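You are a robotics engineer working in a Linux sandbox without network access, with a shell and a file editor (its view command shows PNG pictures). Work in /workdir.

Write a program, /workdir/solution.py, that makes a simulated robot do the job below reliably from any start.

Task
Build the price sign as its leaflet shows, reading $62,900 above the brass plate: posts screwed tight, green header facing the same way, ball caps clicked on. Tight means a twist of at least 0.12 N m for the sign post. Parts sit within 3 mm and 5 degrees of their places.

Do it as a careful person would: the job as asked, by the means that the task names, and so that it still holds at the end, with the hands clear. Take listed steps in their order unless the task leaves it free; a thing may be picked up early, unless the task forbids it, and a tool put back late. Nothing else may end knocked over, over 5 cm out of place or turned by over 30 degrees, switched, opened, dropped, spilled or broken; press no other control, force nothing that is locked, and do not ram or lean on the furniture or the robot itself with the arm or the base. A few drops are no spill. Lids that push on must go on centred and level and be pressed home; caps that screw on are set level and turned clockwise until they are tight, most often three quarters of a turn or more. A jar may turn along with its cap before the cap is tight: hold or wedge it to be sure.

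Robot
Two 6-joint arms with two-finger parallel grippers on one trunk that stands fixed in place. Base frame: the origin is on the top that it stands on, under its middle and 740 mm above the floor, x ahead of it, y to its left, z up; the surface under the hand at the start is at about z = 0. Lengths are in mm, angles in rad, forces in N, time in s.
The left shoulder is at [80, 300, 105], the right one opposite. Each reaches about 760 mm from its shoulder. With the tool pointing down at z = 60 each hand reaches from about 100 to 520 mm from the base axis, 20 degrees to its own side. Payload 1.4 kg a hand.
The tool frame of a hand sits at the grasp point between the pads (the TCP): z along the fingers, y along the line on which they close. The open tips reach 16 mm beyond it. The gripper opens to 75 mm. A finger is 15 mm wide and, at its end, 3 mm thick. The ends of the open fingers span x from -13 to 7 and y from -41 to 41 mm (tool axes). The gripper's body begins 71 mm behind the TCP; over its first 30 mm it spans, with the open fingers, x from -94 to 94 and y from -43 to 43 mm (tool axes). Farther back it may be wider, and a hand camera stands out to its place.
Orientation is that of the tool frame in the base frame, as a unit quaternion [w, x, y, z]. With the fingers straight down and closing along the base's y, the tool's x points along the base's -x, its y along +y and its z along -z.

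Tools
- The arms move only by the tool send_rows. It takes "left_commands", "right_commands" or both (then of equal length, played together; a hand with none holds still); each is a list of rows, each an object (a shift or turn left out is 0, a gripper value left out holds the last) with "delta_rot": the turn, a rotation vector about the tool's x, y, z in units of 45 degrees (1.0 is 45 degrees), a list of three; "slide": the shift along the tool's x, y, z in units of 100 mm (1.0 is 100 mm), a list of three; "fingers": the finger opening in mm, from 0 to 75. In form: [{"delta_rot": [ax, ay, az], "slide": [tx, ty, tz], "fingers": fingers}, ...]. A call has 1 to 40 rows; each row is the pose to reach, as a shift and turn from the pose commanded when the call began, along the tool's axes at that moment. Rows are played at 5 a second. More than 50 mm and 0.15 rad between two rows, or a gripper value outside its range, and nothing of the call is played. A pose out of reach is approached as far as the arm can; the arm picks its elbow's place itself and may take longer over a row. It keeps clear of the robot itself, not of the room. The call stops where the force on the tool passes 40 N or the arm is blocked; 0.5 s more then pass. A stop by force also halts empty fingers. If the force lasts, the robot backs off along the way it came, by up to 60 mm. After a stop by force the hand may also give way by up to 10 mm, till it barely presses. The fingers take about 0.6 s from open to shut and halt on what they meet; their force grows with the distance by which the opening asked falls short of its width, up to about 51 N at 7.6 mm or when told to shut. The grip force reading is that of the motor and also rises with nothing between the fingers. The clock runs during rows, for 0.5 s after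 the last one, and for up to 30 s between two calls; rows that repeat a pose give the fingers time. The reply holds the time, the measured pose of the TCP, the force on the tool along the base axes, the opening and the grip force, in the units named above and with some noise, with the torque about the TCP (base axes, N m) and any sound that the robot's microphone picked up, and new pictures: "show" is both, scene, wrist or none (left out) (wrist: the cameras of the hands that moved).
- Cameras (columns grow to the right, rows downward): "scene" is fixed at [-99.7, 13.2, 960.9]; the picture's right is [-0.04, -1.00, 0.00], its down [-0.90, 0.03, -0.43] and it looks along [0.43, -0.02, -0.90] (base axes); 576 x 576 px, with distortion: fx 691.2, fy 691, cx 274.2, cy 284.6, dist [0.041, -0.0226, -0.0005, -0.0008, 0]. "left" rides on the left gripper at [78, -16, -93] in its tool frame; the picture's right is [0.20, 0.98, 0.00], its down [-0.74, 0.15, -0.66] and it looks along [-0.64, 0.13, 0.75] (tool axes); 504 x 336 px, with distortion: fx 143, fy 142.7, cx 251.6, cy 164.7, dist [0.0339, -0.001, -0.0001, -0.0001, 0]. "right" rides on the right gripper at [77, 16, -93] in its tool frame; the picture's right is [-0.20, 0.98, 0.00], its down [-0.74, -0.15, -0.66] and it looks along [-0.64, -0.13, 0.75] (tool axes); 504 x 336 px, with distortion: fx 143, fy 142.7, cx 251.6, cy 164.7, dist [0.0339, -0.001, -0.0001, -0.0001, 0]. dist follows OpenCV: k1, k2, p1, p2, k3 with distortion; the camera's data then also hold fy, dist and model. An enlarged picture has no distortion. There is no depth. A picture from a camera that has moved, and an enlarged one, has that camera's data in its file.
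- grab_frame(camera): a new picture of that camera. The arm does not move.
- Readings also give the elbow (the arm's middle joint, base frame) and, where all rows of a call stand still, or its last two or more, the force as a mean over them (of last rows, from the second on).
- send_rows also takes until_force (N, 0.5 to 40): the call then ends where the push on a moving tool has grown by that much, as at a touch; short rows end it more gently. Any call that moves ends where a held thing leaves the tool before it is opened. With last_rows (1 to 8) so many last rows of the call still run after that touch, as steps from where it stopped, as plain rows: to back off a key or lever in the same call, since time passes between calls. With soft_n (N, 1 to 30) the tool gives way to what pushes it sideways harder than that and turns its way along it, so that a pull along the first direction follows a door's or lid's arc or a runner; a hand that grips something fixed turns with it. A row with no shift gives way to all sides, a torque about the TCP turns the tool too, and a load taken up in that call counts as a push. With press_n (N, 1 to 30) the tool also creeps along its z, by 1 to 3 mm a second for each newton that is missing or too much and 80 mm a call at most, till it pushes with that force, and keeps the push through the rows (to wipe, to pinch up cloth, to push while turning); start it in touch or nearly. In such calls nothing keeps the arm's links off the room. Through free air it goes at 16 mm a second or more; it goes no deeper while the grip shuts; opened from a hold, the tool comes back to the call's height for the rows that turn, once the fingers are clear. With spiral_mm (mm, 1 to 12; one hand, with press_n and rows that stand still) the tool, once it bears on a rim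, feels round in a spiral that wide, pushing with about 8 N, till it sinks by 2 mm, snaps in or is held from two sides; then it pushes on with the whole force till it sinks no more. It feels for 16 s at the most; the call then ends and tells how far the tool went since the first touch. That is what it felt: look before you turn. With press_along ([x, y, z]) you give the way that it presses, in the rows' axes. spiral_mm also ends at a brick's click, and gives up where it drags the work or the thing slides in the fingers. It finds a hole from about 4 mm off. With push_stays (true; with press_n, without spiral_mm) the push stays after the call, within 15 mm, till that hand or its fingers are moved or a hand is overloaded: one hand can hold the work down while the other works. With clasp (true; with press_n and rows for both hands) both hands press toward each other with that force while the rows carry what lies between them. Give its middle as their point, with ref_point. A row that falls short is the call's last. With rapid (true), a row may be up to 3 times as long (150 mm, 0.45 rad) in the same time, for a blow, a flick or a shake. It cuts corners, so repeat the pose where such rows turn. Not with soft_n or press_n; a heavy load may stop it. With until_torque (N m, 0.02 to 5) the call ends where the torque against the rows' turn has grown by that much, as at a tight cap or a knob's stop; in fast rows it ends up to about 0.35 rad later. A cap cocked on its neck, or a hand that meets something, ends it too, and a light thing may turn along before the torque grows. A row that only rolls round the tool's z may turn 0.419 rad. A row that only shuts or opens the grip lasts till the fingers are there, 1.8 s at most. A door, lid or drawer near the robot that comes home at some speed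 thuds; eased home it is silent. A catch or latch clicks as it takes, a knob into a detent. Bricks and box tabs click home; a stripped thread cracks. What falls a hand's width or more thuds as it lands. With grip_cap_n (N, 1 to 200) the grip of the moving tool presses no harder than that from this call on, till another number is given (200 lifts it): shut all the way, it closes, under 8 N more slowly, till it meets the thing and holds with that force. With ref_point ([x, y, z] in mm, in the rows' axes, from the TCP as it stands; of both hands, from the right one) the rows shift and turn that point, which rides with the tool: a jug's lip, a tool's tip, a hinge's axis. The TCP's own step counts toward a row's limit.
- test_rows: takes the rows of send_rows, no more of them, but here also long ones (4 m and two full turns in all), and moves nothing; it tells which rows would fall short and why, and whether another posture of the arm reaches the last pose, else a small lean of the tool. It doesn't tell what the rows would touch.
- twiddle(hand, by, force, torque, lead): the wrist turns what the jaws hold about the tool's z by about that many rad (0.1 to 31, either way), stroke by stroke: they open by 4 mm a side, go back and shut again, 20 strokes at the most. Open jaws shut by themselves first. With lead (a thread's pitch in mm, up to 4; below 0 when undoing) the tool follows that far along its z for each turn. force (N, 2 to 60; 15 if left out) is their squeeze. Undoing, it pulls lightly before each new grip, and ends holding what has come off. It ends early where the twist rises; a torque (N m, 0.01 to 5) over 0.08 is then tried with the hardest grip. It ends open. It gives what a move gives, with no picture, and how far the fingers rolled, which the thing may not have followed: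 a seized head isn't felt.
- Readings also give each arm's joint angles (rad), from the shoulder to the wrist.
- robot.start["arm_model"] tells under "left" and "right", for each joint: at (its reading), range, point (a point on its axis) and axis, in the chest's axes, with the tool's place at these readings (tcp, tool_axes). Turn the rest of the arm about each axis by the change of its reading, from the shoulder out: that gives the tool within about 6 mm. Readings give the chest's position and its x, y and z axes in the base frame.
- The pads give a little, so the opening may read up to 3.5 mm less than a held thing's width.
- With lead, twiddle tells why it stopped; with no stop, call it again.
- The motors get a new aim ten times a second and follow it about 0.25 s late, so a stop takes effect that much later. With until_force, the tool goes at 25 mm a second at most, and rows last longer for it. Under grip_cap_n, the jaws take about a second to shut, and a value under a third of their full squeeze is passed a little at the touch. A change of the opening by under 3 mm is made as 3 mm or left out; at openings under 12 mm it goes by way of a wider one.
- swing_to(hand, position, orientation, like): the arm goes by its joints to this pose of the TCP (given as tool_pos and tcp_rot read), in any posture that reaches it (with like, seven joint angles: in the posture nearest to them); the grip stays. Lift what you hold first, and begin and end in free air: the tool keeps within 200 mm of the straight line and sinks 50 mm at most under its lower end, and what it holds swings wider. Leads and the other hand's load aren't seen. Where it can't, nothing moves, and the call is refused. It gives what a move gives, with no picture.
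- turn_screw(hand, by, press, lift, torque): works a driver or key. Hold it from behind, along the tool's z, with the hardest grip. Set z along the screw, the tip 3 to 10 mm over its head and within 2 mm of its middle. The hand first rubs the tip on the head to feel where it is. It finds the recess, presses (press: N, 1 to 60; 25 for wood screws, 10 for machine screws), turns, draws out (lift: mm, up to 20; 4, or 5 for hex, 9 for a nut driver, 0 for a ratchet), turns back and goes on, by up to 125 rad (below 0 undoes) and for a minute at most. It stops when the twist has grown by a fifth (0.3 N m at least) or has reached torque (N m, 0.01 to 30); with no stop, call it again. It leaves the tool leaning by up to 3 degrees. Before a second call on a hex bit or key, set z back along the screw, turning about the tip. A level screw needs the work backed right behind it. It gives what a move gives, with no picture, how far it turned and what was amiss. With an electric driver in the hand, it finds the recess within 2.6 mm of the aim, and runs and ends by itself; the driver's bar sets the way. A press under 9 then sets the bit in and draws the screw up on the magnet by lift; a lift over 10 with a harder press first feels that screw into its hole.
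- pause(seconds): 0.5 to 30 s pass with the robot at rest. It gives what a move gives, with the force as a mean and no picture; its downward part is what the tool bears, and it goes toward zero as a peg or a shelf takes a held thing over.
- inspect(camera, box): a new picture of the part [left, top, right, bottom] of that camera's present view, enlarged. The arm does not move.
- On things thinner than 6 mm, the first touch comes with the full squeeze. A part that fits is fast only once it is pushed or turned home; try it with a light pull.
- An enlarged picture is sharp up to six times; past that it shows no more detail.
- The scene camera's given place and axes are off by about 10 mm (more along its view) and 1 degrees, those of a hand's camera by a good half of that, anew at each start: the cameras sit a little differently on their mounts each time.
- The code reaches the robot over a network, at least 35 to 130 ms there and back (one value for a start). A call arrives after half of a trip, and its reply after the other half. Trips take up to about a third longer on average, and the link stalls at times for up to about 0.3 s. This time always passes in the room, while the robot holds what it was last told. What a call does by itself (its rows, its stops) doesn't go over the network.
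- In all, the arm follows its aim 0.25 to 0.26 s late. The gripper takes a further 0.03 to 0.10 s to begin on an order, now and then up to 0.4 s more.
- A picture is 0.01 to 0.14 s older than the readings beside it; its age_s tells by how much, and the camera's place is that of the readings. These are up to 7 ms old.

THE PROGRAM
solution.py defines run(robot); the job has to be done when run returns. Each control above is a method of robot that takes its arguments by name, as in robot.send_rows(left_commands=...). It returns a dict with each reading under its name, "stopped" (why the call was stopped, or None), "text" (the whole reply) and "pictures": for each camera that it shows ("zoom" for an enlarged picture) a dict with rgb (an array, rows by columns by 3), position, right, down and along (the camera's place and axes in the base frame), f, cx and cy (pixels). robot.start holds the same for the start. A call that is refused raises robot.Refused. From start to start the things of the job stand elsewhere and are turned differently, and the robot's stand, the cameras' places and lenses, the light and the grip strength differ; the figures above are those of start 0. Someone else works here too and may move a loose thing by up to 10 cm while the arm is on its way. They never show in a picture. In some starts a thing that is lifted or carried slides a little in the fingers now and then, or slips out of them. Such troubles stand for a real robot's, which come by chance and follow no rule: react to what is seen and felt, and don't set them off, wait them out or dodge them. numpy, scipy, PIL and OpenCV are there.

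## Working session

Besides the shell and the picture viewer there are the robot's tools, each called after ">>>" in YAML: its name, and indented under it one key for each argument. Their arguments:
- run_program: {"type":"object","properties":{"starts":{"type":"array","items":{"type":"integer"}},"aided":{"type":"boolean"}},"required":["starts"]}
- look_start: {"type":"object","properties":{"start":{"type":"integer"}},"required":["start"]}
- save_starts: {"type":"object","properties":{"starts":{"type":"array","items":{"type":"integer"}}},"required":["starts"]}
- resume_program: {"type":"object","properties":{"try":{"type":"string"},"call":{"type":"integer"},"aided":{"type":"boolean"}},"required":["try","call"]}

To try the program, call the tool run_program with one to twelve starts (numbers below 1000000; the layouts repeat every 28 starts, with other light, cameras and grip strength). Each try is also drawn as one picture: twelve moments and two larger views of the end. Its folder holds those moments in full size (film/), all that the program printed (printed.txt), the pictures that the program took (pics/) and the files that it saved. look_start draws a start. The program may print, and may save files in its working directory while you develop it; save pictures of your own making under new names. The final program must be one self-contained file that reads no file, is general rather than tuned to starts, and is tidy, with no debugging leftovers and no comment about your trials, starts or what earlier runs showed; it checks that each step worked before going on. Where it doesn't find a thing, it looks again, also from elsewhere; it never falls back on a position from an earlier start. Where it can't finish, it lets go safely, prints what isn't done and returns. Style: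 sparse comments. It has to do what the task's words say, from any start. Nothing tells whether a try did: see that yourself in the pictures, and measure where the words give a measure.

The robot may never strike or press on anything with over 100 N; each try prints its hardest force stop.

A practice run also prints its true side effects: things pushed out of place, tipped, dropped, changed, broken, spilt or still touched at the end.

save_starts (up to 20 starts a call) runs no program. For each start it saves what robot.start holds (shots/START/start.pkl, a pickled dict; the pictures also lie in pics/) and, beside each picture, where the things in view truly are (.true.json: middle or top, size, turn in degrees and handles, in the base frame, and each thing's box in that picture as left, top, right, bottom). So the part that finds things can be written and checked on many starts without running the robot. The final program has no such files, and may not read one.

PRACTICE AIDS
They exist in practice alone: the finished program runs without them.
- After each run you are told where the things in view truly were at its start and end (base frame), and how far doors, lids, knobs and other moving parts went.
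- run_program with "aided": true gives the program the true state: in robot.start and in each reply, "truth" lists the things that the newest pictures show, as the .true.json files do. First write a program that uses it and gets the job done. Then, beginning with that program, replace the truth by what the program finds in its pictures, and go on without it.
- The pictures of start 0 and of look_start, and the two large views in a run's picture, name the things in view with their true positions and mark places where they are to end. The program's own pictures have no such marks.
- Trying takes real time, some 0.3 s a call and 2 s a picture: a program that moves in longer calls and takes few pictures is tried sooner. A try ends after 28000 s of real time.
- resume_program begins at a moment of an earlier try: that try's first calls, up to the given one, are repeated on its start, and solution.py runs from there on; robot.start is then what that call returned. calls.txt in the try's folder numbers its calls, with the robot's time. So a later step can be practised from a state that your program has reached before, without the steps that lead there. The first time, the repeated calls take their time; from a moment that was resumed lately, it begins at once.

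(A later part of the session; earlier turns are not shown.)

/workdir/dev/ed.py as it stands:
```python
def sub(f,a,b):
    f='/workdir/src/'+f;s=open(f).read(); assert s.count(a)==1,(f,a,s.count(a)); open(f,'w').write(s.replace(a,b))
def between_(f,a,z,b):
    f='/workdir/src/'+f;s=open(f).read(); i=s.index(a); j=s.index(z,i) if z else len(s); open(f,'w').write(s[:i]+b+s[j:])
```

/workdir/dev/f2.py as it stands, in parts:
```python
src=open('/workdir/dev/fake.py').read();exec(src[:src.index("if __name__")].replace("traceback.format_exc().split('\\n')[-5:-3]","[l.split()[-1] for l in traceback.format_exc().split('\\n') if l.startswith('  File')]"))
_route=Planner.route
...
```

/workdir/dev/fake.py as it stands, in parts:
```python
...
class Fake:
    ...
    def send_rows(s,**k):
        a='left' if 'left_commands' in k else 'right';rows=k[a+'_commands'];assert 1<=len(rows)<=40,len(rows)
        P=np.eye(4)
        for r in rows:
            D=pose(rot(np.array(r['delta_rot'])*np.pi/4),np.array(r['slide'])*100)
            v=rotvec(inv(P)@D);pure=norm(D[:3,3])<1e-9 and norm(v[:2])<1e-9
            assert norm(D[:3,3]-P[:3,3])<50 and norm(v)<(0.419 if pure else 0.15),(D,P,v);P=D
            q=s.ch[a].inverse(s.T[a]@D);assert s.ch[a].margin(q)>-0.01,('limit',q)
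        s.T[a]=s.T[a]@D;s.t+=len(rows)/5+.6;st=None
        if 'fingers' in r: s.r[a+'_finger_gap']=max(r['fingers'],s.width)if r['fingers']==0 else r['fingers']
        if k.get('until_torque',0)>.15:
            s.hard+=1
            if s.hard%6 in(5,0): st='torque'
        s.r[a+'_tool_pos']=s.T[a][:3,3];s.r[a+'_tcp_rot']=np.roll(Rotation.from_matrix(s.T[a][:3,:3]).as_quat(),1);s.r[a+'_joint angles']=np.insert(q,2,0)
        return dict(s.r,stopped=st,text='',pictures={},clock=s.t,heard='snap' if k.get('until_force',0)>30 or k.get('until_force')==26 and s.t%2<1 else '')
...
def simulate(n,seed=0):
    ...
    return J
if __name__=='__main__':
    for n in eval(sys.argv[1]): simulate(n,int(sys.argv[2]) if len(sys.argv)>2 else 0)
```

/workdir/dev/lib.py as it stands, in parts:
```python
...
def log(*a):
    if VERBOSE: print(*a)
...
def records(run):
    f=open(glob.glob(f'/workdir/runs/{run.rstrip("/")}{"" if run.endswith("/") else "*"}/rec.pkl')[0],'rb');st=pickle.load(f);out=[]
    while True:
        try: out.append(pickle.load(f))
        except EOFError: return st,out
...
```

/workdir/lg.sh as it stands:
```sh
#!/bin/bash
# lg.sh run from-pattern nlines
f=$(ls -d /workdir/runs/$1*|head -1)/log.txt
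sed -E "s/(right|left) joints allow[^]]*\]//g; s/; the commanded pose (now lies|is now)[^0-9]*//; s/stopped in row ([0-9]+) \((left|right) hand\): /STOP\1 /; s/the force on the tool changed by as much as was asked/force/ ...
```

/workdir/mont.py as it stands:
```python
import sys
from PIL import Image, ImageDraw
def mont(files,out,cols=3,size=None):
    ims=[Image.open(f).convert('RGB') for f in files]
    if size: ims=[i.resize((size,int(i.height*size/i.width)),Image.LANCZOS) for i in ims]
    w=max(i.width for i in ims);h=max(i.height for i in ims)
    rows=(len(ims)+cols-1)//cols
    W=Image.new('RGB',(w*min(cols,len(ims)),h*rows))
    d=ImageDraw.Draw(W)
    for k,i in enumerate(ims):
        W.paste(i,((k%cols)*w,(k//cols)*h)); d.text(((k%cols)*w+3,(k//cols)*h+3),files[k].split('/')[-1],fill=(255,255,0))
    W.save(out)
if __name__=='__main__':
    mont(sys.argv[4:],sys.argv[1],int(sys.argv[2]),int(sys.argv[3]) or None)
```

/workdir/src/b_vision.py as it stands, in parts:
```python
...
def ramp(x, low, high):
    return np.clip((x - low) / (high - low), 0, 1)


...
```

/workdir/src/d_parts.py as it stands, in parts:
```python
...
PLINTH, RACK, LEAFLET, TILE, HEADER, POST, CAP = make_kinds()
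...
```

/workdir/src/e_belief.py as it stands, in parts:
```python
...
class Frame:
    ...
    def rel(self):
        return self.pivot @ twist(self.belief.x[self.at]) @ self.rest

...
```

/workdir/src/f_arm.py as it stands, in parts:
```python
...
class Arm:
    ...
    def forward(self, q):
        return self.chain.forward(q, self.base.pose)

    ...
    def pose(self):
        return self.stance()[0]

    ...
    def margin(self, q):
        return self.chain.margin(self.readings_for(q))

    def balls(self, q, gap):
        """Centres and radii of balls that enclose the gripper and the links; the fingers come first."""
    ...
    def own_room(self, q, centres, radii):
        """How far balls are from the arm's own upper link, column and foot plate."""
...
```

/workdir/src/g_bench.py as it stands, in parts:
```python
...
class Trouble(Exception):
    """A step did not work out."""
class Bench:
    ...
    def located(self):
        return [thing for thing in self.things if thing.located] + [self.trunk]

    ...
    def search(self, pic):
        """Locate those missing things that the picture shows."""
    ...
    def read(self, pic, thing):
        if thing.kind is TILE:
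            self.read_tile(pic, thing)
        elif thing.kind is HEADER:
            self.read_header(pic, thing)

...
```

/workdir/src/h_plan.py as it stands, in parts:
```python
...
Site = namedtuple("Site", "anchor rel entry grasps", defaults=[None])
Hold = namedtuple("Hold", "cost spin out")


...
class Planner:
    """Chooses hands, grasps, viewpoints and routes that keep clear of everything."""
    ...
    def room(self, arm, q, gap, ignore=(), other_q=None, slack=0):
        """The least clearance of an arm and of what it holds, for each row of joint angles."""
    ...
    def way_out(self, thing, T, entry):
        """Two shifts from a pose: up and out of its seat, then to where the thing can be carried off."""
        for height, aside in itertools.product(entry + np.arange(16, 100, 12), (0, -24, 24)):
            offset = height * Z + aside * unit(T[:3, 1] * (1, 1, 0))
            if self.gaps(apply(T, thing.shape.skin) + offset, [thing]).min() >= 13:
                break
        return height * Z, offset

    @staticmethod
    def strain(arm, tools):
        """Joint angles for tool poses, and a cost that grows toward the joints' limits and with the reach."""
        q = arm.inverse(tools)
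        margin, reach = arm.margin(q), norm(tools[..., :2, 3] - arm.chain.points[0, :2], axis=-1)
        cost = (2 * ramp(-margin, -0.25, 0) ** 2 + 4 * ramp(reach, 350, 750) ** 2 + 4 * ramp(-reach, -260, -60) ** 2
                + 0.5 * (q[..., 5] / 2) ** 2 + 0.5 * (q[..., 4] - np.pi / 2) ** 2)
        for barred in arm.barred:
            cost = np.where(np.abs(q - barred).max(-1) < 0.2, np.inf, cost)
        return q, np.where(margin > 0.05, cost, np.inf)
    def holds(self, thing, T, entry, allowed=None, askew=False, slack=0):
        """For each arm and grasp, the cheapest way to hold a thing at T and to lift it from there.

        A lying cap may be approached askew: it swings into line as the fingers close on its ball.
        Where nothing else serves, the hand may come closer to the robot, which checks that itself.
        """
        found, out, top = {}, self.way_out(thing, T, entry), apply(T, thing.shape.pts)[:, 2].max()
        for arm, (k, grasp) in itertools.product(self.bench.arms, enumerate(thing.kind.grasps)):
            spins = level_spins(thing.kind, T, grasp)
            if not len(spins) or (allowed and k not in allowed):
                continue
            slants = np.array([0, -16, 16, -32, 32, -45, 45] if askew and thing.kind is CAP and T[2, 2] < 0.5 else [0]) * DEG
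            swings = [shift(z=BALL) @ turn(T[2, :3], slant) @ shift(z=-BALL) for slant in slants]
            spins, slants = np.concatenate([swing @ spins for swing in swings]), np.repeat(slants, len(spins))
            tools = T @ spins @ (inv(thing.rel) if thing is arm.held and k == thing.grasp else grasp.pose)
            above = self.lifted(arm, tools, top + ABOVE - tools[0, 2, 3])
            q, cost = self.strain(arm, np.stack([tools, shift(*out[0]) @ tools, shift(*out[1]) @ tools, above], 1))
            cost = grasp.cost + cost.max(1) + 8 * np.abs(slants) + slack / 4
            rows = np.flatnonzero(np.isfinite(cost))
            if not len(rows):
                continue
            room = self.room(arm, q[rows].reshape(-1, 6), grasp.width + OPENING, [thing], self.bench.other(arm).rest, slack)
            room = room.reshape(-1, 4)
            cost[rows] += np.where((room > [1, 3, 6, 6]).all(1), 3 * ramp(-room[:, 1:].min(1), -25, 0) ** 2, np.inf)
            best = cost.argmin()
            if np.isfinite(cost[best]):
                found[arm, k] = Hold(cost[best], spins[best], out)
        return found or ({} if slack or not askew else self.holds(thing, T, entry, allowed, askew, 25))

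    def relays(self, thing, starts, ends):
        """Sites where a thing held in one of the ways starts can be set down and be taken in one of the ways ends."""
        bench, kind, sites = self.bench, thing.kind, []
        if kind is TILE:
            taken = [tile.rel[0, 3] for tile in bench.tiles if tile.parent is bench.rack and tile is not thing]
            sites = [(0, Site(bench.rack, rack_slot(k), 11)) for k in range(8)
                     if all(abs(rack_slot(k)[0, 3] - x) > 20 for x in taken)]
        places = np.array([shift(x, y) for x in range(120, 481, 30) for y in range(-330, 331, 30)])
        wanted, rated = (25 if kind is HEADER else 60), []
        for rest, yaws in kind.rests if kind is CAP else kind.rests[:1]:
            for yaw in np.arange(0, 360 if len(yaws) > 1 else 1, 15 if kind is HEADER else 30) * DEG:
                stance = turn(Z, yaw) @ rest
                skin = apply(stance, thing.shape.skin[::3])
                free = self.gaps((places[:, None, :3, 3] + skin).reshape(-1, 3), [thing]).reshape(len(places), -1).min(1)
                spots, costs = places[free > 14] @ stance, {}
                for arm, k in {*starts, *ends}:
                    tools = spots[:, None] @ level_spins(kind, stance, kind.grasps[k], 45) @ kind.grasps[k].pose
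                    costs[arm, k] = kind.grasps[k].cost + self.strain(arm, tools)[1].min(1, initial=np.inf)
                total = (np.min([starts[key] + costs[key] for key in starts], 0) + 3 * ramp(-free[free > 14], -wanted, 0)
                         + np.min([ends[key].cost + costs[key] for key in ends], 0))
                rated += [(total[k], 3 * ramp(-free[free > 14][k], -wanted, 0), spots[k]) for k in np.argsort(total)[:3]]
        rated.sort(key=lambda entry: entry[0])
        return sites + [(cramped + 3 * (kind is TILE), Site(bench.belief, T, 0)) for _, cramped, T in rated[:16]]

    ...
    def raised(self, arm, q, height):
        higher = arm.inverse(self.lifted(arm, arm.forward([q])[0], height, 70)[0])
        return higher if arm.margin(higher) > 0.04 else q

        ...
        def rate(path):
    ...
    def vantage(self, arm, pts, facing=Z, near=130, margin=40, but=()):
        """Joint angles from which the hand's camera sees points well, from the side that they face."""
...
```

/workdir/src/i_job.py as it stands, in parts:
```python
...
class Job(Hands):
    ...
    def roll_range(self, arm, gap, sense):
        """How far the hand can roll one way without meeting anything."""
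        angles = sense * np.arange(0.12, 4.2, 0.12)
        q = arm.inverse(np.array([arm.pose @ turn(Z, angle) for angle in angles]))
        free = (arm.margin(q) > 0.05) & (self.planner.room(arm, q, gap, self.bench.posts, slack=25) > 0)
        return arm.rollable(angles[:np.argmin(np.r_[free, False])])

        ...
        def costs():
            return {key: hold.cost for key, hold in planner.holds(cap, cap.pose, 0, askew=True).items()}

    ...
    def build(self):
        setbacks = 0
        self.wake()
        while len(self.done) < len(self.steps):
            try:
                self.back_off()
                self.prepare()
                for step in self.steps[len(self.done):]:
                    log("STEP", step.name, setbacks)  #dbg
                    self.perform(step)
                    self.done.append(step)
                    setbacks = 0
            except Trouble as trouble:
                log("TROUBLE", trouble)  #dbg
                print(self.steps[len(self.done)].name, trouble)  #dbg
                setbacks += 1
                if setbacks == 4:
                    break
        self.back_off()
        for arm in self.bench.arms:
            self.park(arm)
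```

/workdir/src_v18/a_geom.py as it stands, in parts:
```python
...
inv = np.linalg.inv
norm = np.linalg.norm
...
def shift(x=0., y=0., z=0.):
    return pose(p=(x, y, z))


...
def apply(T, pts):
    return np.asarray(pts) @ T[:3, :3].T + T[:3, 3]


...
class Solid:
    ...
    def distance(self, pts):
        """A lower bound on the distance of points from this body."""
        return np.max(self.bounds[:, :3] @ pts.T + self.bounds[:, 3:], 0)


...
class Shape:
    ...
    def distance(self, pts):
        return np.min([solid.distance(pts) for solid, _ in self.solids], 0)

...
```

```bash
cd /workdir; cat > dev/f3.py <<'EOF'
src=open('/workdir/dev/fake.py').read();exec(src[:src.index("if __name__")])
_route=Planner.route
def parts(P,arm,q,gap):
    cen,rad=arm.balls(q[None],gap);own=arm.own_room(q[None],cen[:,rad<45],rad[rad<45])[0]
    d={t.name:(t.shape.distance(apply(inv(t.pose),cen[0]))-rad) for t in P.bench.located()}
    n=min(d,key=lambda k:d[k].min());return f'own {own:.0f} {n} {d[n].min():.0f} ball {d[n].argmin()}/{len(rad)} room {P.room(arm,q[None],gap)[0]:.0f}'
def route(self,arm,goal,gap,margin=22):
    try: p=_route(self,arm,goal,gap,margin)
    except Trouble:
        for h in (0,25,50,90,150,200):
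            q=self.raised(arm,goal,h);print(h,q,arm.forward(q)[0][:3,3],parts(self,arm,q,gap))
        a=self.raised(arm,arm.q,50);b=self.raised(arm,goal,150)
        for q in np.linspace(a,b,8): print('  ',arm.forward(q)[0][:3,3],parts(self,arm,q,gap))
        raise SystemExit
    return p
Planner.route=route
for n in eval(sys.argv[1]):
    J=simulate(n,int(sys.argv[2]) if len(sys.argv)>2 else 0)
EOF
timeout 570 python3 dev/f3.py "[11]" 2>&1 | cut -c1-260 > /tmp/f1.txt & timeout 570 python3 dev/f3.py "[24]" 2>&1 | cut -c1-260 > /tmp/f2.txt; wait; cat /tmp/f1.txt /tmp/f2.txt
```

```text
0 [ 1.45  0.44  1.84  1.37  1.92 -0.56] [165.71 -95.39  53.19] own 90 trunk 16 ball 68/74 room 12
25 [ 1.46  0.3   1.88  1.36  1.96 -0.51] [165.71 -95.39  78.19] own 85 trunk 14 ball 69/74 room 14
50 [ 1.46  0.27  1.81  1.45  1.96 -0.51] [165.71 -95.39 103.19] own 82 trunk 13 ball 69/74 room 13
90 [ 1.51  0.05  1.84  1.41  2.05 -0.43] [165.71 -95.39 143.19] own 78 trunk 2 ball 70/74 room 2
150 [ 1.57 -0.12  1.77  1.45  2.17 -0.35] [165.71 -95.38 203.18] own 78 trunk -13 ball 73/74 room -13
200 [ 1.65 -0.25  1.72  1.44  2.32 -0.28] [165.71 -95.38 253.18] own 83 trunk -19 ball 73/74 room -19
   [ 152.49 -553.6   310.  ] own 122 trunk 176 ball 65/74 room 57
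   [ 228.76 -505.58  286.24] own 113 plinth 175 ball 62/74 room 57
   [ 282.3  -435.72  265.01] own 104 plinth 169 ball 62/74 room 57
   [ 308.11 -354.34  246.6 ] own 96 cap 157 ball 57/74 room 57
   [ 305.59 -271.89  231.21] own 89 cap 106 ball 39/74 room 57
   [ 277.62 -197.25  218.89] own 84 cap 68 ball 27/74 room 57
   [ 229.1  -136.96  209.6 ] own 80 trunk 62 ball 70/74 room 57
   [165.71 -95.38 203.18] own 78 trunk -13 ball 73/74 room -13
0 [ 2.07 -0.3   2.61  1.03  2.15 -1.22] [117.35 142.38  53.19] own 28 plinth 24 ball 24/74 room 11
25 [ 2.07 -0.36  2.54  1.16  2.15 -1.22] [117.35 142.38  78.19] own 27 plinth 36 ball 23/74 room 36
50 [ 2.07 -0.4   2.45  1.28  2.15 -1.22] [117.35 142.38 103.19] own 26 header 44 ball 24/74 room 44
90 [ 2.07 -0.42  2.31  1.45  2.15 -1.22] [117.35 142.38 143.19] own 34 header 44 ball 24/74 room 44
150 [ 2.07 -0.3   2.61  1.03  2.15 -1.22] [117.38 142.35  53.2 ] own 28 plinth 24 ball 24/74 room 11
200 [ 2.07 -0.3   2.61  1.03  2.15 -1.22] [117.38 142.35  53.2 ] own 28 plinth 24 ball 24/74 room 11
   [170.85 -84.06 253.8 ] own 143 trunk 55 ball 68/74 room 55
   [142.7  -62.46 218.92] own 149 trunk 29 ball 69/74 room 29
   [119.91 -33.79 185.39] own 148 trunk 7 ball 70/74 room 7
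   [103.95  -0.01 153.87] own 141 trunk -25 ball 73/74 room -25
   [ 95.69  36.67 124.78] own 132 trunk -59 ball 73/74 room -59
   [95.43 74.   98.32] own 111 trunk -33 ball 73/74 room -33
   [102.89 109.85  74.51] own 71 trunk 11 ball 42/74 room 11
   [117.38 142.35  53.2 ] own 28 plinth 24 ball 24/74 room 11
```

```bash
cd /workdir; python3 mont.py v/a.png 3 500 shots/11/pics/000_scene.png shots/24/pics/000_scene.png shots/1/pics/000_scene.png shots/6/pics/000_scene.png shots/20/pics/000_scene.png shots/17/pics/000_scene.png
```

```text
(no output)
```

View /workdir/v/a.png

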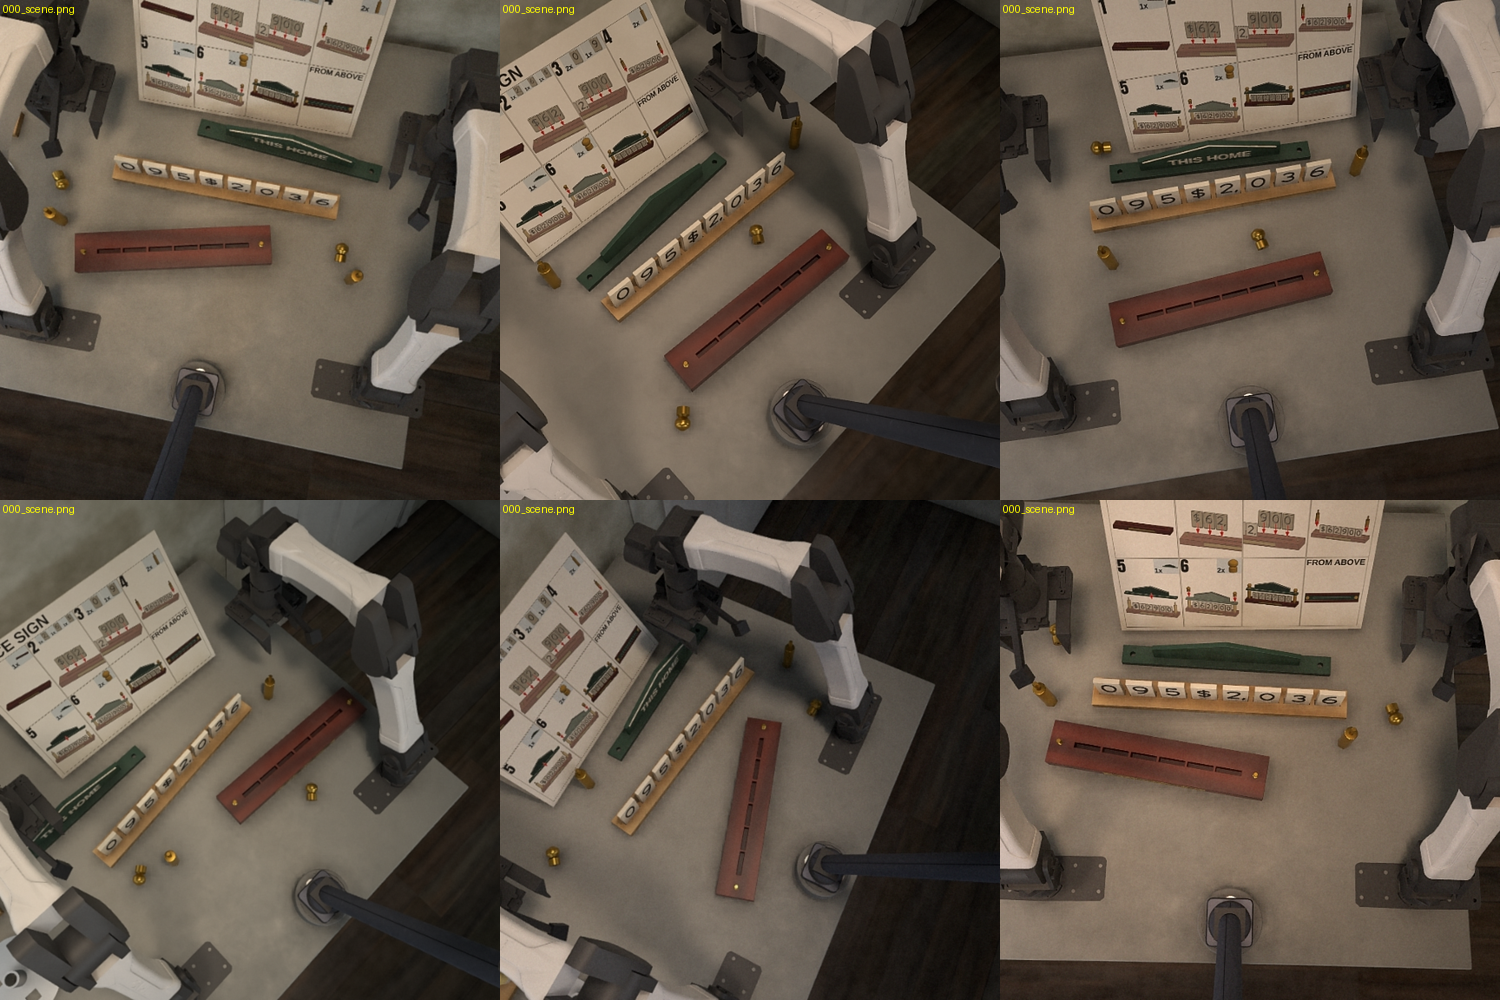

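```bash
cd /workdir; cat > /tmp/e3.py <<'EOF'
exec(open('/workdir/dev/ed.py').read())
between_('h_plan.py','        def rate(path):','    def vantage(','''        def rate(path):
            q = np.vstack([np.linspace(a, b, int(np.abs(b - a).max() / 0.04) + 2) for a, b in zip(path, path[1:])])
            T, points, axes = arm.forward(q)
            steps = norm(np.diff(T[:, :3, 3], axis=0), axis=1) + 40 * norm(np.diff(q, axis=0), axis=1)
            way = np.r_[0, np.cumsum(steps)]
            need = np.minimum(margin, np.minimum(ends[0] + 0.12 * way, ends[1] + 0.12 * way[::-1]) - 2.5)
            ahead = ((points[:, 4] - points[:, 0]) * np.cross(axes[:, 1], Z)).sum(1)
            room = np.where(ahead > min(60, *ahead[[0, -1]] - 10), self.room(arm, q, gap), -99)
            risk = 3 * ramp(-room, -50, 0) + 2 * ramp(-T[:, 2, 3], -170, -90)
            return max(0, (need - room).max()), steps @ (1 + risk[1:]), room.min()

        lifts = [[self.raised(arm, q, max(least, level - arm.forward(q)[0][2, 3]))
                  for least, level in ((0, 0), (0, 130), (25, 170), (50, 210), (90, 260))] for q in (start, goal)]
        rated = [(rate(path), path) for path in ([start, *pair, goal] for pair in zip(*lifts))]
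        wanted = 0 if any(score[0] == 0 for score, _ in rated) else 3
        for _ in range(400):
            if sum(score[0] == 0 for score, _ in rated) >= wanted:
                break
            a, b = (self.dice.choice(options) for options in lifts)
            via = a + self.dice.uniform() * (b - a) + self.dice.normal(0, 0.35, 6)
            via = self.raised(arm, via, self.dice.uniform(0, 120))
            if arm.margin(via) > 0.04:
                rated.append((rate([start, a, via, b, goal]), [start, a, via, b, goal]))
        (lack, _, least), path = min(rated, key=lambda entry: entry[0])
        log("  route", len(path), len(rated), "lack", round(lack, 1), "ends", ends.round(1))  #dbg
        if lack and least < min(margin / 4, ends.min() - 5):
            arm.barred.append(goal)
            raise Trouble("there is no clear way for the arm")
        return path

''')
EOF
python3 /tmp/e3.py; cat > dev/f4.py <<'EOF'
src=open('/workdir/dev/fake.py').read();exec(src[:src.index("if __name__")])
_on=Planner.onward
def onward(self,thing,site,starts,direct=True):
    p=_on(self,thing,site,starts,direct)
    if p is None:
        f=lambda d:[(a.name[0],k,round(float(getattr(v,'cost',v)),1)) for (a,k),v in d.items()]
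        ends=self.holds(thing,site.anchor.pose@site.rel,site.entry,site.grasps)
        print(thing.pose[:3,3],thing.pose[:3,2],'site',(site.anchor.pose@site.rel)[:3,3],'starts',f(starts),'ends',f(ends))
        if starts and ends:
            for extra,r in self.relays(thing,starts,ends): print(r.rel[:3,3],r.rel[:3,2],f(self.holds(thing,r.rel,0)))
        if direct: raise SystemExit
    return p
Planner.onward=onward
for n in eval(sys.argv[1]):
    J=simulate(n,int(sys.argv[2]) if len(sys.argv)>2 else 0)
EOF
timeout 570 python3 dev/f4.py "[1]" 2>&1 | cut -c1-260 > /tmp/f1.txt & timeout 570 python3 dev/f4.py "[6]" 2>&1 | cut -c1-260 > /tmp/f2.txt; wait; cat /tmp/f1.txt /tmp/f2.txt
```

```text
[505.69 179.07  10.36] [0.02 1.   0.09] site [180.07 181.11 107.8 ] starts [('l', 5, 6.9), ('l', 7, 6.8), ('l', 8, 2.1), ('l', 9, 3.5), ('l', 10, 0.8), ('l', 11, 0.9), ('l', 12, 1.5), ('l', 13, 1.5), ('l', 14, 3.3), ('l', 15, 3.1), ('l', 16, 3.9), ('l', 20, 2.
[300.    30.    10.36] [-0.86  0.5   0.09] [('l', 20, 3.5), ('l', 21, 3.8), ('r', 13, 0.8), ('r', 14, 2.3)]
[300.     0.    10.36] [-0.86  0.5   0.09] [('l', 20, 3.6), ('l', 21, 4.0), ('r', 13, 0.8), ('r', 14, 2.2)]
[120.   -90.    10.36] [-0.86  0.5   0.09] [('l', 21, 2.6), ('r', 20, 2.6)]
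[ 120.   -120.     10.36] [-0.5   0.86  0.09] [('r', 12, 1.0), ('r', 14, 0.7), ('r', 20, 3.1), ('r', 21, 3.1)]
[300. -60.   0.] [0. 0. 1.] [('l', 0, 0.5), ('l', 1, 0.7), ('l', 2, 0.3), ('l', 3, 1.6), ('l', 4, 0.3), ('r', 0, 0.1), ('r', 1, 0.4), ('r', 2, 0.2), ('r', 3, 1.2), ('r', 4, 0.6)]
[120.   -90.    10.36] [-0.5   0.86  0.09] [('r', 14, 0.8), ('r', 20, 3.7)]
[480. 240.   0.] [0. 0. 1.] [('l', 0, 0.1), ('l', 1, 0.4), ('l', 2, 0.1), ('l', 3, 0.5), ('l', 4, 0.8)]
[300.    60.    10.36] [-1.    0.    0.09] [('l', 21, 2.5), ('r', 20, 2.6)]
[300.   -60.    10.36] [-0.5   0.86  0.09] [('l', 20, 3.1), ('l', 21, 4.4), ('r', 9, 1.1), ('r', 11, 1.2), ('r', 14, 1.5), ('r', 16, 2.3)]
[120.   -60.    10.36] [-1.    0.    0.09] [('l', 21, 2.4), ('r', 20, 2.7)]
[300. -90.   0.] [0. 0. 1.] [('l', 0, 0.7), ('l', 1, 1.2), ('l', 2, 0.4), ('l', 3, 0.9), ('l', 4, 0.5), ('r', 0, 0.1), ('r', 1, 0.2), ('r', 2, 0.2), ('r', 3, 0.8), ('r', 4, 0.6)]
[120.   -90.    10.36] [-1.    0.    0.09] [('l', 9, 1.1), ('l', 21, 2.6), ('r', 20, 3.4)]
[300.   -30.    10.36] [ 0.5  -0.86  0.09] [('l', 12, 0.8), ('l', 14, 1.9), ('l', 20, 3.8), ('l', 21, 2.9), ('r', 7, 1.6), ('r', 9, 0.7), ('r', 11, 0.7), ('r', 12, 0.9), ('r', 13, 1.4), ('r', 14, 2.1), ('r', 21, 3.4)]
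[ 120.   -150.     10.36] [0.   1.   0.09] [('l', 5, 0.4), ('l', 7, 0.4), ('l', 9, 0.4), ('r', 8, 0.8), ('r', 10, 0.7), ('r', 20, 3.4), ('r', 21, 4.0)]
[300.   -30.    10.36] [ 0.86 -0.5   0.09] [('l', 21, 3.6), ('r', 12, 2.0), ('r', 21, 3.1)]
[ 120.   -120.     10.36] [0.   1.   0.09] [('l', 5, 0.3), ('l', 7, 0.3), ('l', 9, 0.2), ('l', 11, 0.2), ('r', 8, 0.6), ('r', 10, 0.5), ('r', 12, 0.4), ('r', 14, 1.7)]
[279.76 201.47  10.36] [-0.65  0.75  0.09] site [ 227.35 -333.9   107.8 ] starts [('l', 5, 3.9), ('l', 7, 2.6), ('l', 9, 0.9), ('l', 10, 8.4), ('l', 11, 0.3), ('l', 12, 7.4), ('l', 13, 1.1), ('l', 15, 5.2), ('l', 20, 2.5), ('l', 21, 2.7), ('r', 14, 3.7), ('r',
[120.   -90.    10.36] [-0.86  0.5   0.09] [('l', 21, 2.4), ('r', 20, 2.3)]
[120.   -60.    10.36] [-1.    0.    0.09] [('l', 11, 1.1), ('l', 21, 2.4), ('r', 20, 2.7)]
[120.   -30.    10.36] [-1.    0.    0.09] [('l', 21, 2.9), ('r', 20, 3.0)]
[120.    60.    10.36] [-1.    0.    0.09] [('l', 14, 2.2), ('l', 21, 2.7), ('r', 11, 1.3), ('r', 13, 1.1), ('r', 14, 1.4), ('r', 20, 2.4)]
[ 120.   -120.     10.36] [-0.86  0.5   0.09] [('l', 11, 0.7), ('l', 21, 2.5), ('r', 12, 1.3), ('r', 20, 2.6)]
[120.   -60.    10.36] [-0.86  0.5   0.09] [('l', 21, 2.4), ('r', 20, 2.2)]
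[120.   -90.    10.36] [1.   0.   0.09] [('l', 14, 1.6), ('l', 20, 2.2), ('r', 14, 1.9), ('r', 21, 2.3)]
[120.  60.   0.] [0. 0. 1.] [('l', 0, 0.0), ('l', 1, 0.0), ('l', 2, 0.0), ('l', 3, 0.4), ('l', 4, 0.2), ('r', 0, 0.0), ('r', 1, 0.3), ('r', 2, 0.0), ('r', 3, 2.1), ('r', 4, 0.1)]
[120.  90.   0.] [0. 0. 1.] [('l', 0, 0.2), ('l', 1, 0.2), ('l', 2, 0.2), ('l', 3, 0.4), ('l', 4, 0.5), ('r', 0, 0.1), ('r', 1, 0.3), ('r', 2, 0.1), ('r', 3, 1.0), ('r', 4, 0.1)]
[180.  90.   0.] [0. 0. 1.] [('l', 0, 0.1), ('l', 1, 0.1), ('l', 2, 0.0), ('l', 3, 0.2), ('l', 4, 0.2), ('r', 0, 0.1), ('r', 1, 0.7), ('r', 2, 0.4), ('r', 4, 0.1)]
[120.   -60.    10.36] [1.   0.   0.09] [('l', 14, 1.6), ('l', 20, 2.2), ('r', 21, 2.2)]
[120.   -90.    10.36] [-0.5   0.86  0.09] [('l', 20, 3.4), ('l', 21, 3.3), ('r', 14, 0.4), ('r', 16, 1.4), ('r', 20, 2.4)]
[ 120.   -120.     10.36] [1.   0.   0.09] [('l', 14, 1.8), ('l', 20, 2.4), ('r', 13, 2.0), ('r', 14, 1.0), ('r', 16, 2.3), ('r', 21, 2.6)]
[ 120.   -120.     10.36] [-0.5   0.86  0.09] [('l', 20, 3.9), ('l', 21, 3.5), ('r', 12, 1.0), ('r', 13, 3.5), ('r', 14, 0.7), ('r', 20, 2.7), ('r', 21, 3.1)]
[120.    60.    10.36] [-0.86 -0.5   0.09] [('l', 13, 0.9), ('l', 14, 1.1), ('l', 15, 0.6), ('l', 16, 1.0), ('l', 21, 2.2), ('r', 20, 2.4)]
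[120.   -30.    10.36] [-0.86 -0.5   0.09] [('l', 9, 2.5), ('l', 11, 0.7), ('l', 21, 2.6), ('r', 20, 2.5)]
```

```bash
cd /workdir; sed -i "s/'starts',f(starts),'ends',f(ends))/'ends',f(ends));print(J0[0].bench.plinth.pose[:3,3],J0[0].bench.plinth.pose[:3,0]) if 0 else 0/; s/^        if starts and ends:/        if 0:/" dev/f4.py; timeout 570 python3 dev/f4.py "[1]" 2>&1 | cut -c1-260 > /tmp/f1.txt & timeout 570 python3 dev/f4.py "[6]" 2>&1 | cut -c1-260 > /tmp/f2.txt; wait; cat /tmp/f1.txt /tmp/f2.txt
```

```text
[505.69 179.07  10.36] [0.02 1.   0.09] site [180.07 181.11 107.8 ] ends [('l', 0, 1.2), ('l', 2, 1.0), ('l', 4, 1.6), ('l', 6, 3.0), ('r', 2, 0.6), ('r', 4, 0.6), ('r', 6, 1.5)]
[279.76 201.47  10.36] [-0.65  0.75  0.09] site [ 227.35 -333.9   107.8 ] ends [('l', 6, 3.2), ('r', 0, 1.6), ('r', 2, 1.3), ('r', 4, 2.1)]
```

```bash
cd /workdir; cat > /tmp/e4.py <<'EOF'
exec(open('/workdir/dev/ed.py').read())
between_('h_plan.py','                total = (np.min([starts[key]','    @staticmethod\n    def lifted','''                cramped = 3 * ramp(-free[free > 14], -wanted, 0)
                total = (np.min([starts[key] + costs[key] for key in starts], 0) + cramped
                         + np.min([ends[key].cost + costs[key] for key in ends], 0))
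                rated += [(total[k] + 0.3 * rank, cramped[k], spots[k]) for rank, k in enumerate(np.argsort(total)[:8])]
        rated.sort(key=lambda entry: entry[0])
        return sites + [(cramped + 3 * (kind is TILE), Site(bench.belief, T, 0)) for _, cramped, T in rated]

    def onward(self, thing, site, starts, direct=True):
        """The cheapest of the given holds to go on with, and the site and hold that it leads to next.

        A relay from which the site cannot be reached either is the last resort, the roomier the better.
        """
        def at(site):
            return self.holds(thing, site.anchor.pose @ site.rel, site.entry, site.grasps)

        ends, useful = at(site) or self.holds(thing, site.anchor.pose @ site.rel, site.entry, site.grasps, slack=SLACK), 0
        plans = [(starts[key] + ends[key].cost, key, site, ends[key]) for key in starts if key in ends and direct]
        if starts and ends and min((plan[0] for plan in plans), default=np.inf) > 6 + min(starts.values()):
            for extra, relay in self.relays(thing, starts, ends):
                there = at(relay)
                rest = min((there[key].cost + ends[key].cost for key in there if key in ends), default=90 - len(there))
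                plans += [(starts[key] + there[key].cost + rest + extra + 3, key, relay, there[key])
                          for key in starts if key in there]
                useful += bool(there.keys() & starts and there.keys() & ends)
                if useful == 10:
                    break
        return min(plans, key=lambda plan: plan[0], default=None)

''')
sub('h_plan.py','Hold = namedtuple("Hold", "cost spin out")','Hold = namedtuple("Hold", "cost spin out")\nSLACK = 25')
sub('h_plan.py','self.holds(thing, T, entry, allowed, askew, 25))','self.holds(thing, T, entry, allowed, askew, SLACK))')
sub('i_job.py','slack=25) > 0','slack=SLACK) > 0')
sub('i_job.py','if setbacks == 4:','if setbacks == 6:')
EOF
python3 /tmp/e4.py; sed -i 's/assert s.ch\[a\].margin(q)>-0.01,/assert s.ch[a].margin(q)>-0.01 or k.get("until_force",0)>20,/' dev/fake.py; (timeout 570 python3 dev/fake.py "range(0,14)" > /tmp/f1.txt 2>&1 & timeout 570 python3 dev/fake.py "range(14,28)" > /tmp/f2.txt 2>&1; wait); cat /tmp/f1.txt /tmp/f2.txt | cut -c1-170 | sed -E 's/ t[LR][0-9]+//g'
```

```text
0 pL0 pR0 hR10 cL8 cR4 sim 567 cpu 19
1 pR0 pL0 hL5 hR3 cL6 cL10 cL6 sim 805 cpu 54
2 EXC AssertionError(('limit', array([ 0.02, -1.29,  3.09, -0.01,  0.43, -0.19]))) ['  File "/workdir/dev/fake.py", line 16, in send_rows', '    q=s.ch[a].inverse(s.T[a]@
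2 pL0 pR0 hL3 cL5 cR10 sim 523 cpu 17
3 pL0 pR0 hR10 cL11 cR6 cR8 sim 578 cpu 25
4 pL0 pR0 hR10 cL11 cL5 cR5 sim 589 cpu 26
5 pL0 pR0 hL3 cR9 cR4 sim 567 cpu 29
6 pL0 pR0 hL3 hR10 cR13 cL10 cL11 cR4 sim 718 cpu 54
7 pL0 pR0 hR10 cL5 cR10 sim 559 cpu 19
8 pR0 pL0 hL1 hL10 cR6 cL5 sim 690 cpu 17
9 cR10 pR0 pL0 hR2 hR3 cR8 cL11 cL5 sim 720 cpu 32
10 pL0 pR0 hL2 hL3 cL8 cR10 sim 572 cpu 26
11 pR0 pL0 hR2 hL10 cR8 cL9 cR4 sim 723 cpu 41
12 pR0 pL0 hL9 hL10 cR8 cR14 cR6 sim 664 cpu 30
13 pL0 pR0 hL0 hL3 cL5 cR9 sim 603 cpu 23
14 pL0 pR0 hL3 cL6 cR9 cL6 sim 595 cpu 41
15 pL0 pR0 hL8 hL3 cL8 cR7 cL4 sim 607 cpu 44
16 pL0 pR0 hR8 cL10 cL6 cR13 cR10 cR4 sim 621 cpu 31
17 EXC AssertionError(('limit', array([-0.69, -1.4 ,  3.09,  0.07,  0.47, -0.17]))) ['  File "/workdir/dev/fake.py", line 16, in send_rows', '    q=s.ch[a].inverse(s.T[a]
17 pL0 pR0 hL8 hL11 cL10 sim 522 cpu 22
18 pL0 pR0 hR0 hR10 cL8 cR14 cL4 sim 622 cpu 22
19 pR0 pL0 hL3 hR3 cR5 cL14 cL8 sim 726 cpu 29
20 EXC AssertionError(('limit', array([ 0.46, -1.56,  3.08,  0.23,  0.51, -0.16]))) ['  File "/workdir/dev/fake.py", line 16, in send_rows', '    q=s.ch[a].inverse(s.T[a]
20 pL1 pL0 pR0 hR10 cL10 sim 532 cpu 19
21 pL0 pR0 hR9 hR10 cL8 cR12 cL4 sim 621 cpu 37
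22 pL0 pR0 hR3 hR8 cL8 cR6 cR16 cR8 sim 631 cpu 46
23 pR0 pL0 hR2 hL10 cR8 cL10 sim 703 cpu 25
24 cL14 pR0 pL0 hL10 cL4 cL8 sim 699 cpu 37
25 pR0 pL0 hR3 cR9 cL4 sim 691 cpu 21
26 pL0 pR0 hR10 cL5 cR6 sim 560 cpu 20
27 pL0 pR0 hR10 cL9 cR7 sim 531 cpu 24
```

```bash
cd /workdir; cat > /tmp/e5.py <<'EOF'
exec(open('/workdir/dev/ed.py').read())
sub('h_plan.py','''            q, cost = self.strain(arm, np.stack([tools, shift(*out[0]) @ tools, shift(*out[1]) @ tools, above], 1))
''','''            stages = [shift(*offset) @ tools for offset in (-min(entry, 12) * Z, 0 * Z, *out)] + [above]
            q, cost = self.strain(arm, np.stack(stages, 1))
''')
sub('h_plan.py','self.room(arm, q[rows].reshape(-1, 6)','self.room(arm, q[rows, 1:].reshape(-1, 6)')
EOF
python3 /tmp/e5.py; for d in runs/01[4-8]*; do echo $d $(grep -cE "^STEP" $d/log.txt) $(grep -hE "LOOSENED|DROPPED|left the tool|slipped|not where|thud" $d/log.txt | cut -c1-60 | sed -E 's/^ +//' | sort | uniq -c | tr '\n' ';' | cut -c1-230); done
```

```text
runs/014_start1 0
runs/014_start10 0
runs/014_start7 0
runs/015_start1 0
runs/015_start10 0
runs/015_start7 7 3 LOOSENED cap; 1 LOOSENED header; 1 LOOSENED post;
runs/016_start1 4
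runs/016_start10 13 3 LOOSENED cap; 1 LOOSENED header; 1 LOOSENED plinth; 7 LOOSENED post; 1 LOOSENED tile;
runs/016_start12 6 3 LOOSENED tile;
runs/016_start16 4
runs/016_start20 4
runs/016_start24 10 2 LOOSENED post; 2 LOOSENED rack; 3 LOOSENED tile;
runs/016_start3 4
runs/016_start5 16 2 LOOSENED plinth; 4 LOOSENED post; 3 LOOSENED rack; 2 LOOSENED tile;
runs/017_start10
runs/018_start29 16 4 LOOSENED cap; 3 LOOSENED header; 1 LOOSENED rack; 5 LOOSENED tile;
runs/018_start31 4 4 LOOSENED plinth; 1 LOOSENED tile;
runs/018_start33 12 3 LOOSENED cap; 1 LOOSENED post; 1 LOOSENED tile;
runs/018_start34 14 1 #709 send_rows left joints allow a turn about the tool's ; 1 DROPPED cap; 5 LOOSENED cap; 6 LOOSENED header; 1 LOOSENED plinth; 4 LOOSENED post; 2 LOOSENED rack; 4 LOOSENED tile; 1 T
runs/018_start40 3
runs/018_start44 14 1 LOOSENED cap; 2 LOOSENED plinth; 3 LOOSENED post; 1 LOOSENED rack;
runs/018_start48 16 1 LOOSENED cap; 4 LOOSENED plinth; 5 LOOSENED post; 3 LOOSENED rack; 6 LOOSENED tile;
runs/018_start52 15 5 LOOSENED cap; 1 LOOSENED plinth; 1 LOOSENED post; 1 LOOSENED rack; 3 LOOSENED tile;grep: runs/017_start10/log.txt: No such file or directory
grep: runs/017_start10/log.txt: No such file or directory
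```

```bash
cd /workdir; cat > dev/mv.py <<'EOF'
exec(open('/workdir/dev/lib.py').read())
for run in sorted(glob.glob(f'/workdir/runs/{sys.argv[1]}*')):
    run=run.split('/')[-1];s,R=records(run+'/');known={};ev=[]
    for t in s['truth']: known.setdefault(t['name'],[]).append(np.array(t['centre']))
    tools=[]
    for i,(n,k,r) in enumerate(R):
        if not isinstance(r,dict): continue
        for a in('left','right'):
            if a+'_tool_pos' in r: tools.append(np.array(r[a+'_tool_pos']))
        for t in r.get('truth') or []:
            c=np.array(t['centre']);old=known.setdefault(t['name'],[])
            if not old or min(norm(o-c) for o in old)>8:
                if old and c[2]<60 and norm(np.array(tools[-40:])-c,axis=1).min()>70: ev.append((i,t['name'],c.round().tolist(),min(old,key=lambda o:norm(o-c)).round().tolist()))
                old.append(c)
    print(run,ev[:4])
EOF
python3 dev/mv.py 018 | cut -c1-400; ./lg.sh 018_start34 "PICK cap" 14 | cut -c1-200; grep -n -B8 -A2 "left the tool" runs/018_start34/log.txt | cut -c1-260
```

```text
018_start29 [(3, 'light bulb', [420.0, 558.0, 38.0], [420.0, 510.0, 38.0])]
018_start31 [(3, 'light bulb', [420.0, 458.0, 38.0], [420.0, 410.0, 38.0]), (92, 'sign plinth', [172.0, 20.0, 19.0], [172.0, 11.0, 19.0])]
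018_start33 [(3, 'light bulb', [420.0, 558.0, 38.0], [420.0, 510.0, 38.0])]
018_start34 [(1, 'light bulb', [420.0, 558.0, 38.0], [420.0, 510.0, 38.0]), (253, 'dollar tile', [237.0, -54.0, 45.0], [237.0, -55.0, 53.0]), (708, 'ball cap', [100.0, -101.0, 12.0], [148.0, -141.0, 22.0])]
018_start40 [(3, 'light bulb', [420.0, 558.0, 38.0], [420.0, 510.0, 38.0])]
018_start44 [(3, 'light bulb', [420.0, 458.0, 38.0], [420.0, 410.0, 38.0]), (268, 'two tile', [152.0, 42.0, 45.0], [160.0, 41.0, 45.0]), (268, 'six tile', [161.0, 89.0, 45.0], [170.0, 88.0, 45.0]), (478, 'sign plinth', [147.0, 22.0, 19.0], [155.0, 19.0, 19.0])]
018_start48 [(3, 'light bulb', [420.0, 458.0, 38.0], [420.0, 410.0, 38.0]), (615, 'two tile', [173.0, -38.0, 46.0], [167.0, -32.0, 46.0]), (615, 'zero tile', [202.0, -128.0, 46.0], [195.0, -123.0, 46.0])]
018_start52 [(3, 'light bulb', [420.0, 458.0, 38.0], [420.0, 410.0, 38.0])]
PICK cap None left 14 [ 134.2 -131.3   10.4]
  left 16 rows {'show': 'wrist'} at [ 145.4 -146.9   53.8] F [ 0.7 -1.6  1.4] M [ 0.04  0.01 -0.03] gap 46.6 None 891.9
  saw {'cap': 0.0, 'plinth': 0.13, 'post': 0.39, 'header': 0.12}
  saw {'plinth': 0.13, 'post': 0.39, 'header': 0.12}
  saw {'plinth': 0.09, 'post': 0.5}
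  saw {'post': 0.52}
  saw {'post': 0.52}
  saw {'cap': 0.63, 'plinth': 0.22, 'post': 0.18, 'header': 0.1}
  saw {'cap': 0.71, 'plinth': 0.13, 'post': 0.39}
  saw {'cap': 0.67, 'post': 0.59}
  saw {'cap': 0.59, 'post': 0.52}
  LOOSENED cap
  left 1 rows {} at [ 148.  -154.    53.5] F [-1.2  4.3 -0.8] M [-0.03 -0.01 -0.05] gap 46.6 None 894.0
  err [-0.08 -0.43  0.26] [ 0.45 -0.18 -0.09]
2041-  left 3 rows {'grip_cap_n': 200} at [ 147.2 -151.6   19.7] F [-1.  -2.7  5.1] M [ 0.11 -0.03 -0.02] gap 23.0 None 949.5
2042-   #707 send_rows left joints allow a turn about the tool's z of: [2.618, -1.396]
2043-  left 2 rows {} at [ 147.6 -150.4   31.4] F [-0.3  0.9 -2.2] M [-0.03 -0.01  0.  ] gap 23.0 None 950.5
2044-  err [ 0.38  1.22 -4.24] [-0.18  0.86  0.18]
2045-PUT cap left [120.   60.   10.4]
2046-  route 5 lack 2.0 ends [11.8 16. ]
2047-   #708 send_rows left joints allow a turn about the tool's z of: [2.618, -1.571]
2048-  left 14 rows {} at [199.6  20.8 287.6] F [ 0.2 -2.2  1.6] M [0.05 0.01 0.02] gap 23.0 None 954.4
2049:   #709 send_rows left joints allow a turn about the tool's z of: [1.92, -2.443] heard: thud stopped in row 9 (left hand): the held thing left the tool; the commanded pose is now the measured one
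2050:  left 13 rows {'show': 'wrist'} at [124.7  32.6 138.2] F [ 0.4 -1.2  0.7] M [ 0.04 -0.02  0.06] gap 0.0 stopped in row 9 (left hand): the held thing left the tool; the commanded pose is now the measured one 956.7
2051:TROUBLE the left arm was stopped: stopped in row 9 (left hand): the held thing left the tool; the commanded pose is now the measured one
2052-DROPPED cap
2053-   #710 send_rows left joints allow a turn about the tool's z of: [1.92, -2.443]
```

```bash
cd /workdir; for d in runs/018*; do python3 - $d <<'EOF'
import sys,re
L=open(sys.argv[1]+'/log.txt').read().split('\n');o=[];name=None
for i,l in enumerate(L):
    if l.startswith('STEP'): name=[w for w in l.split() if w in('tile','post','header','cap')][0]
    if 'FINAL' in l:
        j=i
        while 'rows' not in L[j]: j-=1
        s=[re.search(f"'{name}': ([0-9.]+)",x) for x in L[j:i] if 'saw' in x];s=[m[1] for m in s if m]
        o.append(name[0]+(s[-1] if s else '-')+'/'+l.split('[')[1].split()[2])
print(*o)
EOF
done
```

```text
t0.94/-0.59 t1.0/-0.1 t1.0/-0.21 t1.0/-0.01 t0.92/-0.47 t0.93/-0.25 p0.85/0.3 p0.81/1.42 h0.47/-0.07 c0.83/1.33

t0.96/-0.06 t0.82/-0.12 t0.76/0.03 t0.82/-0.11 t0.74/-0.01 t0.89/-0.21 p0.93/1.33 p0.66/0.42 h0.85/1.01 c0.88/1.3 c0.77/0.46
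t0.92/0.94 t0.84/-0.3 t0.89/0.12 t0.84/0.15 t0.85/0.7 t0.83/0.44 p0.81/0.9 p0.68/0.97 h0.77/-0.87

t0.68/-0.16 t0.75/0.32 t0.72/-0.19 t0.79/-0.17 t0.76/-0.46 t0.76/0.38 p0.93/1.49 p0.77/1.31 h0.66/1.33 c0.41/0.09
t0.43/6.25 t0.74/1.01 t0.74/1.38 t0.71/2.37 t0.74/1.34 t0.62/0.93 p0.77/1.78 p0.8/-0.02 h0.54/3.57 c0.86/2.42
t0.84/0.14 t0.97/-0.23 t0.93/-0.38 t0.98/-0.28 t0.95/-0.4 t0.86/0.39 p0.88/1.75 p0.9/3.83 h0.89/2.64
```

```bash
cd /workdir; ls runs/018_start29 | grep -v "^s[0-9]"; ls runs/018_start29/film | tail -4; grep -n "snap" runs/018_start29/log.txt | sed -n '1p'; awk '/STEP tile 3/{f=1} f&&/snap/{print $2; n++} n==1{exit}' runs/018_start29/log.txt; awk '/STEP tile 4/{print last; exit} /snap/{last=$2}' runs/018_start29/log.txt
```

```text
calls.txt
film
film.png
log.txt
pics
printed.txt
rec.pkl
solution.py
08_873s.png
09_996s.png
10_1224s.png
11_1295s.png
2:  snap 0 left
47
68
```

```bash
cd /workdir; python3 mont.py v/a.png 2 640 runs/018_start29/film/11_1295s.png runs/018_start29/s068.jpg
```

```text
(no output)
```

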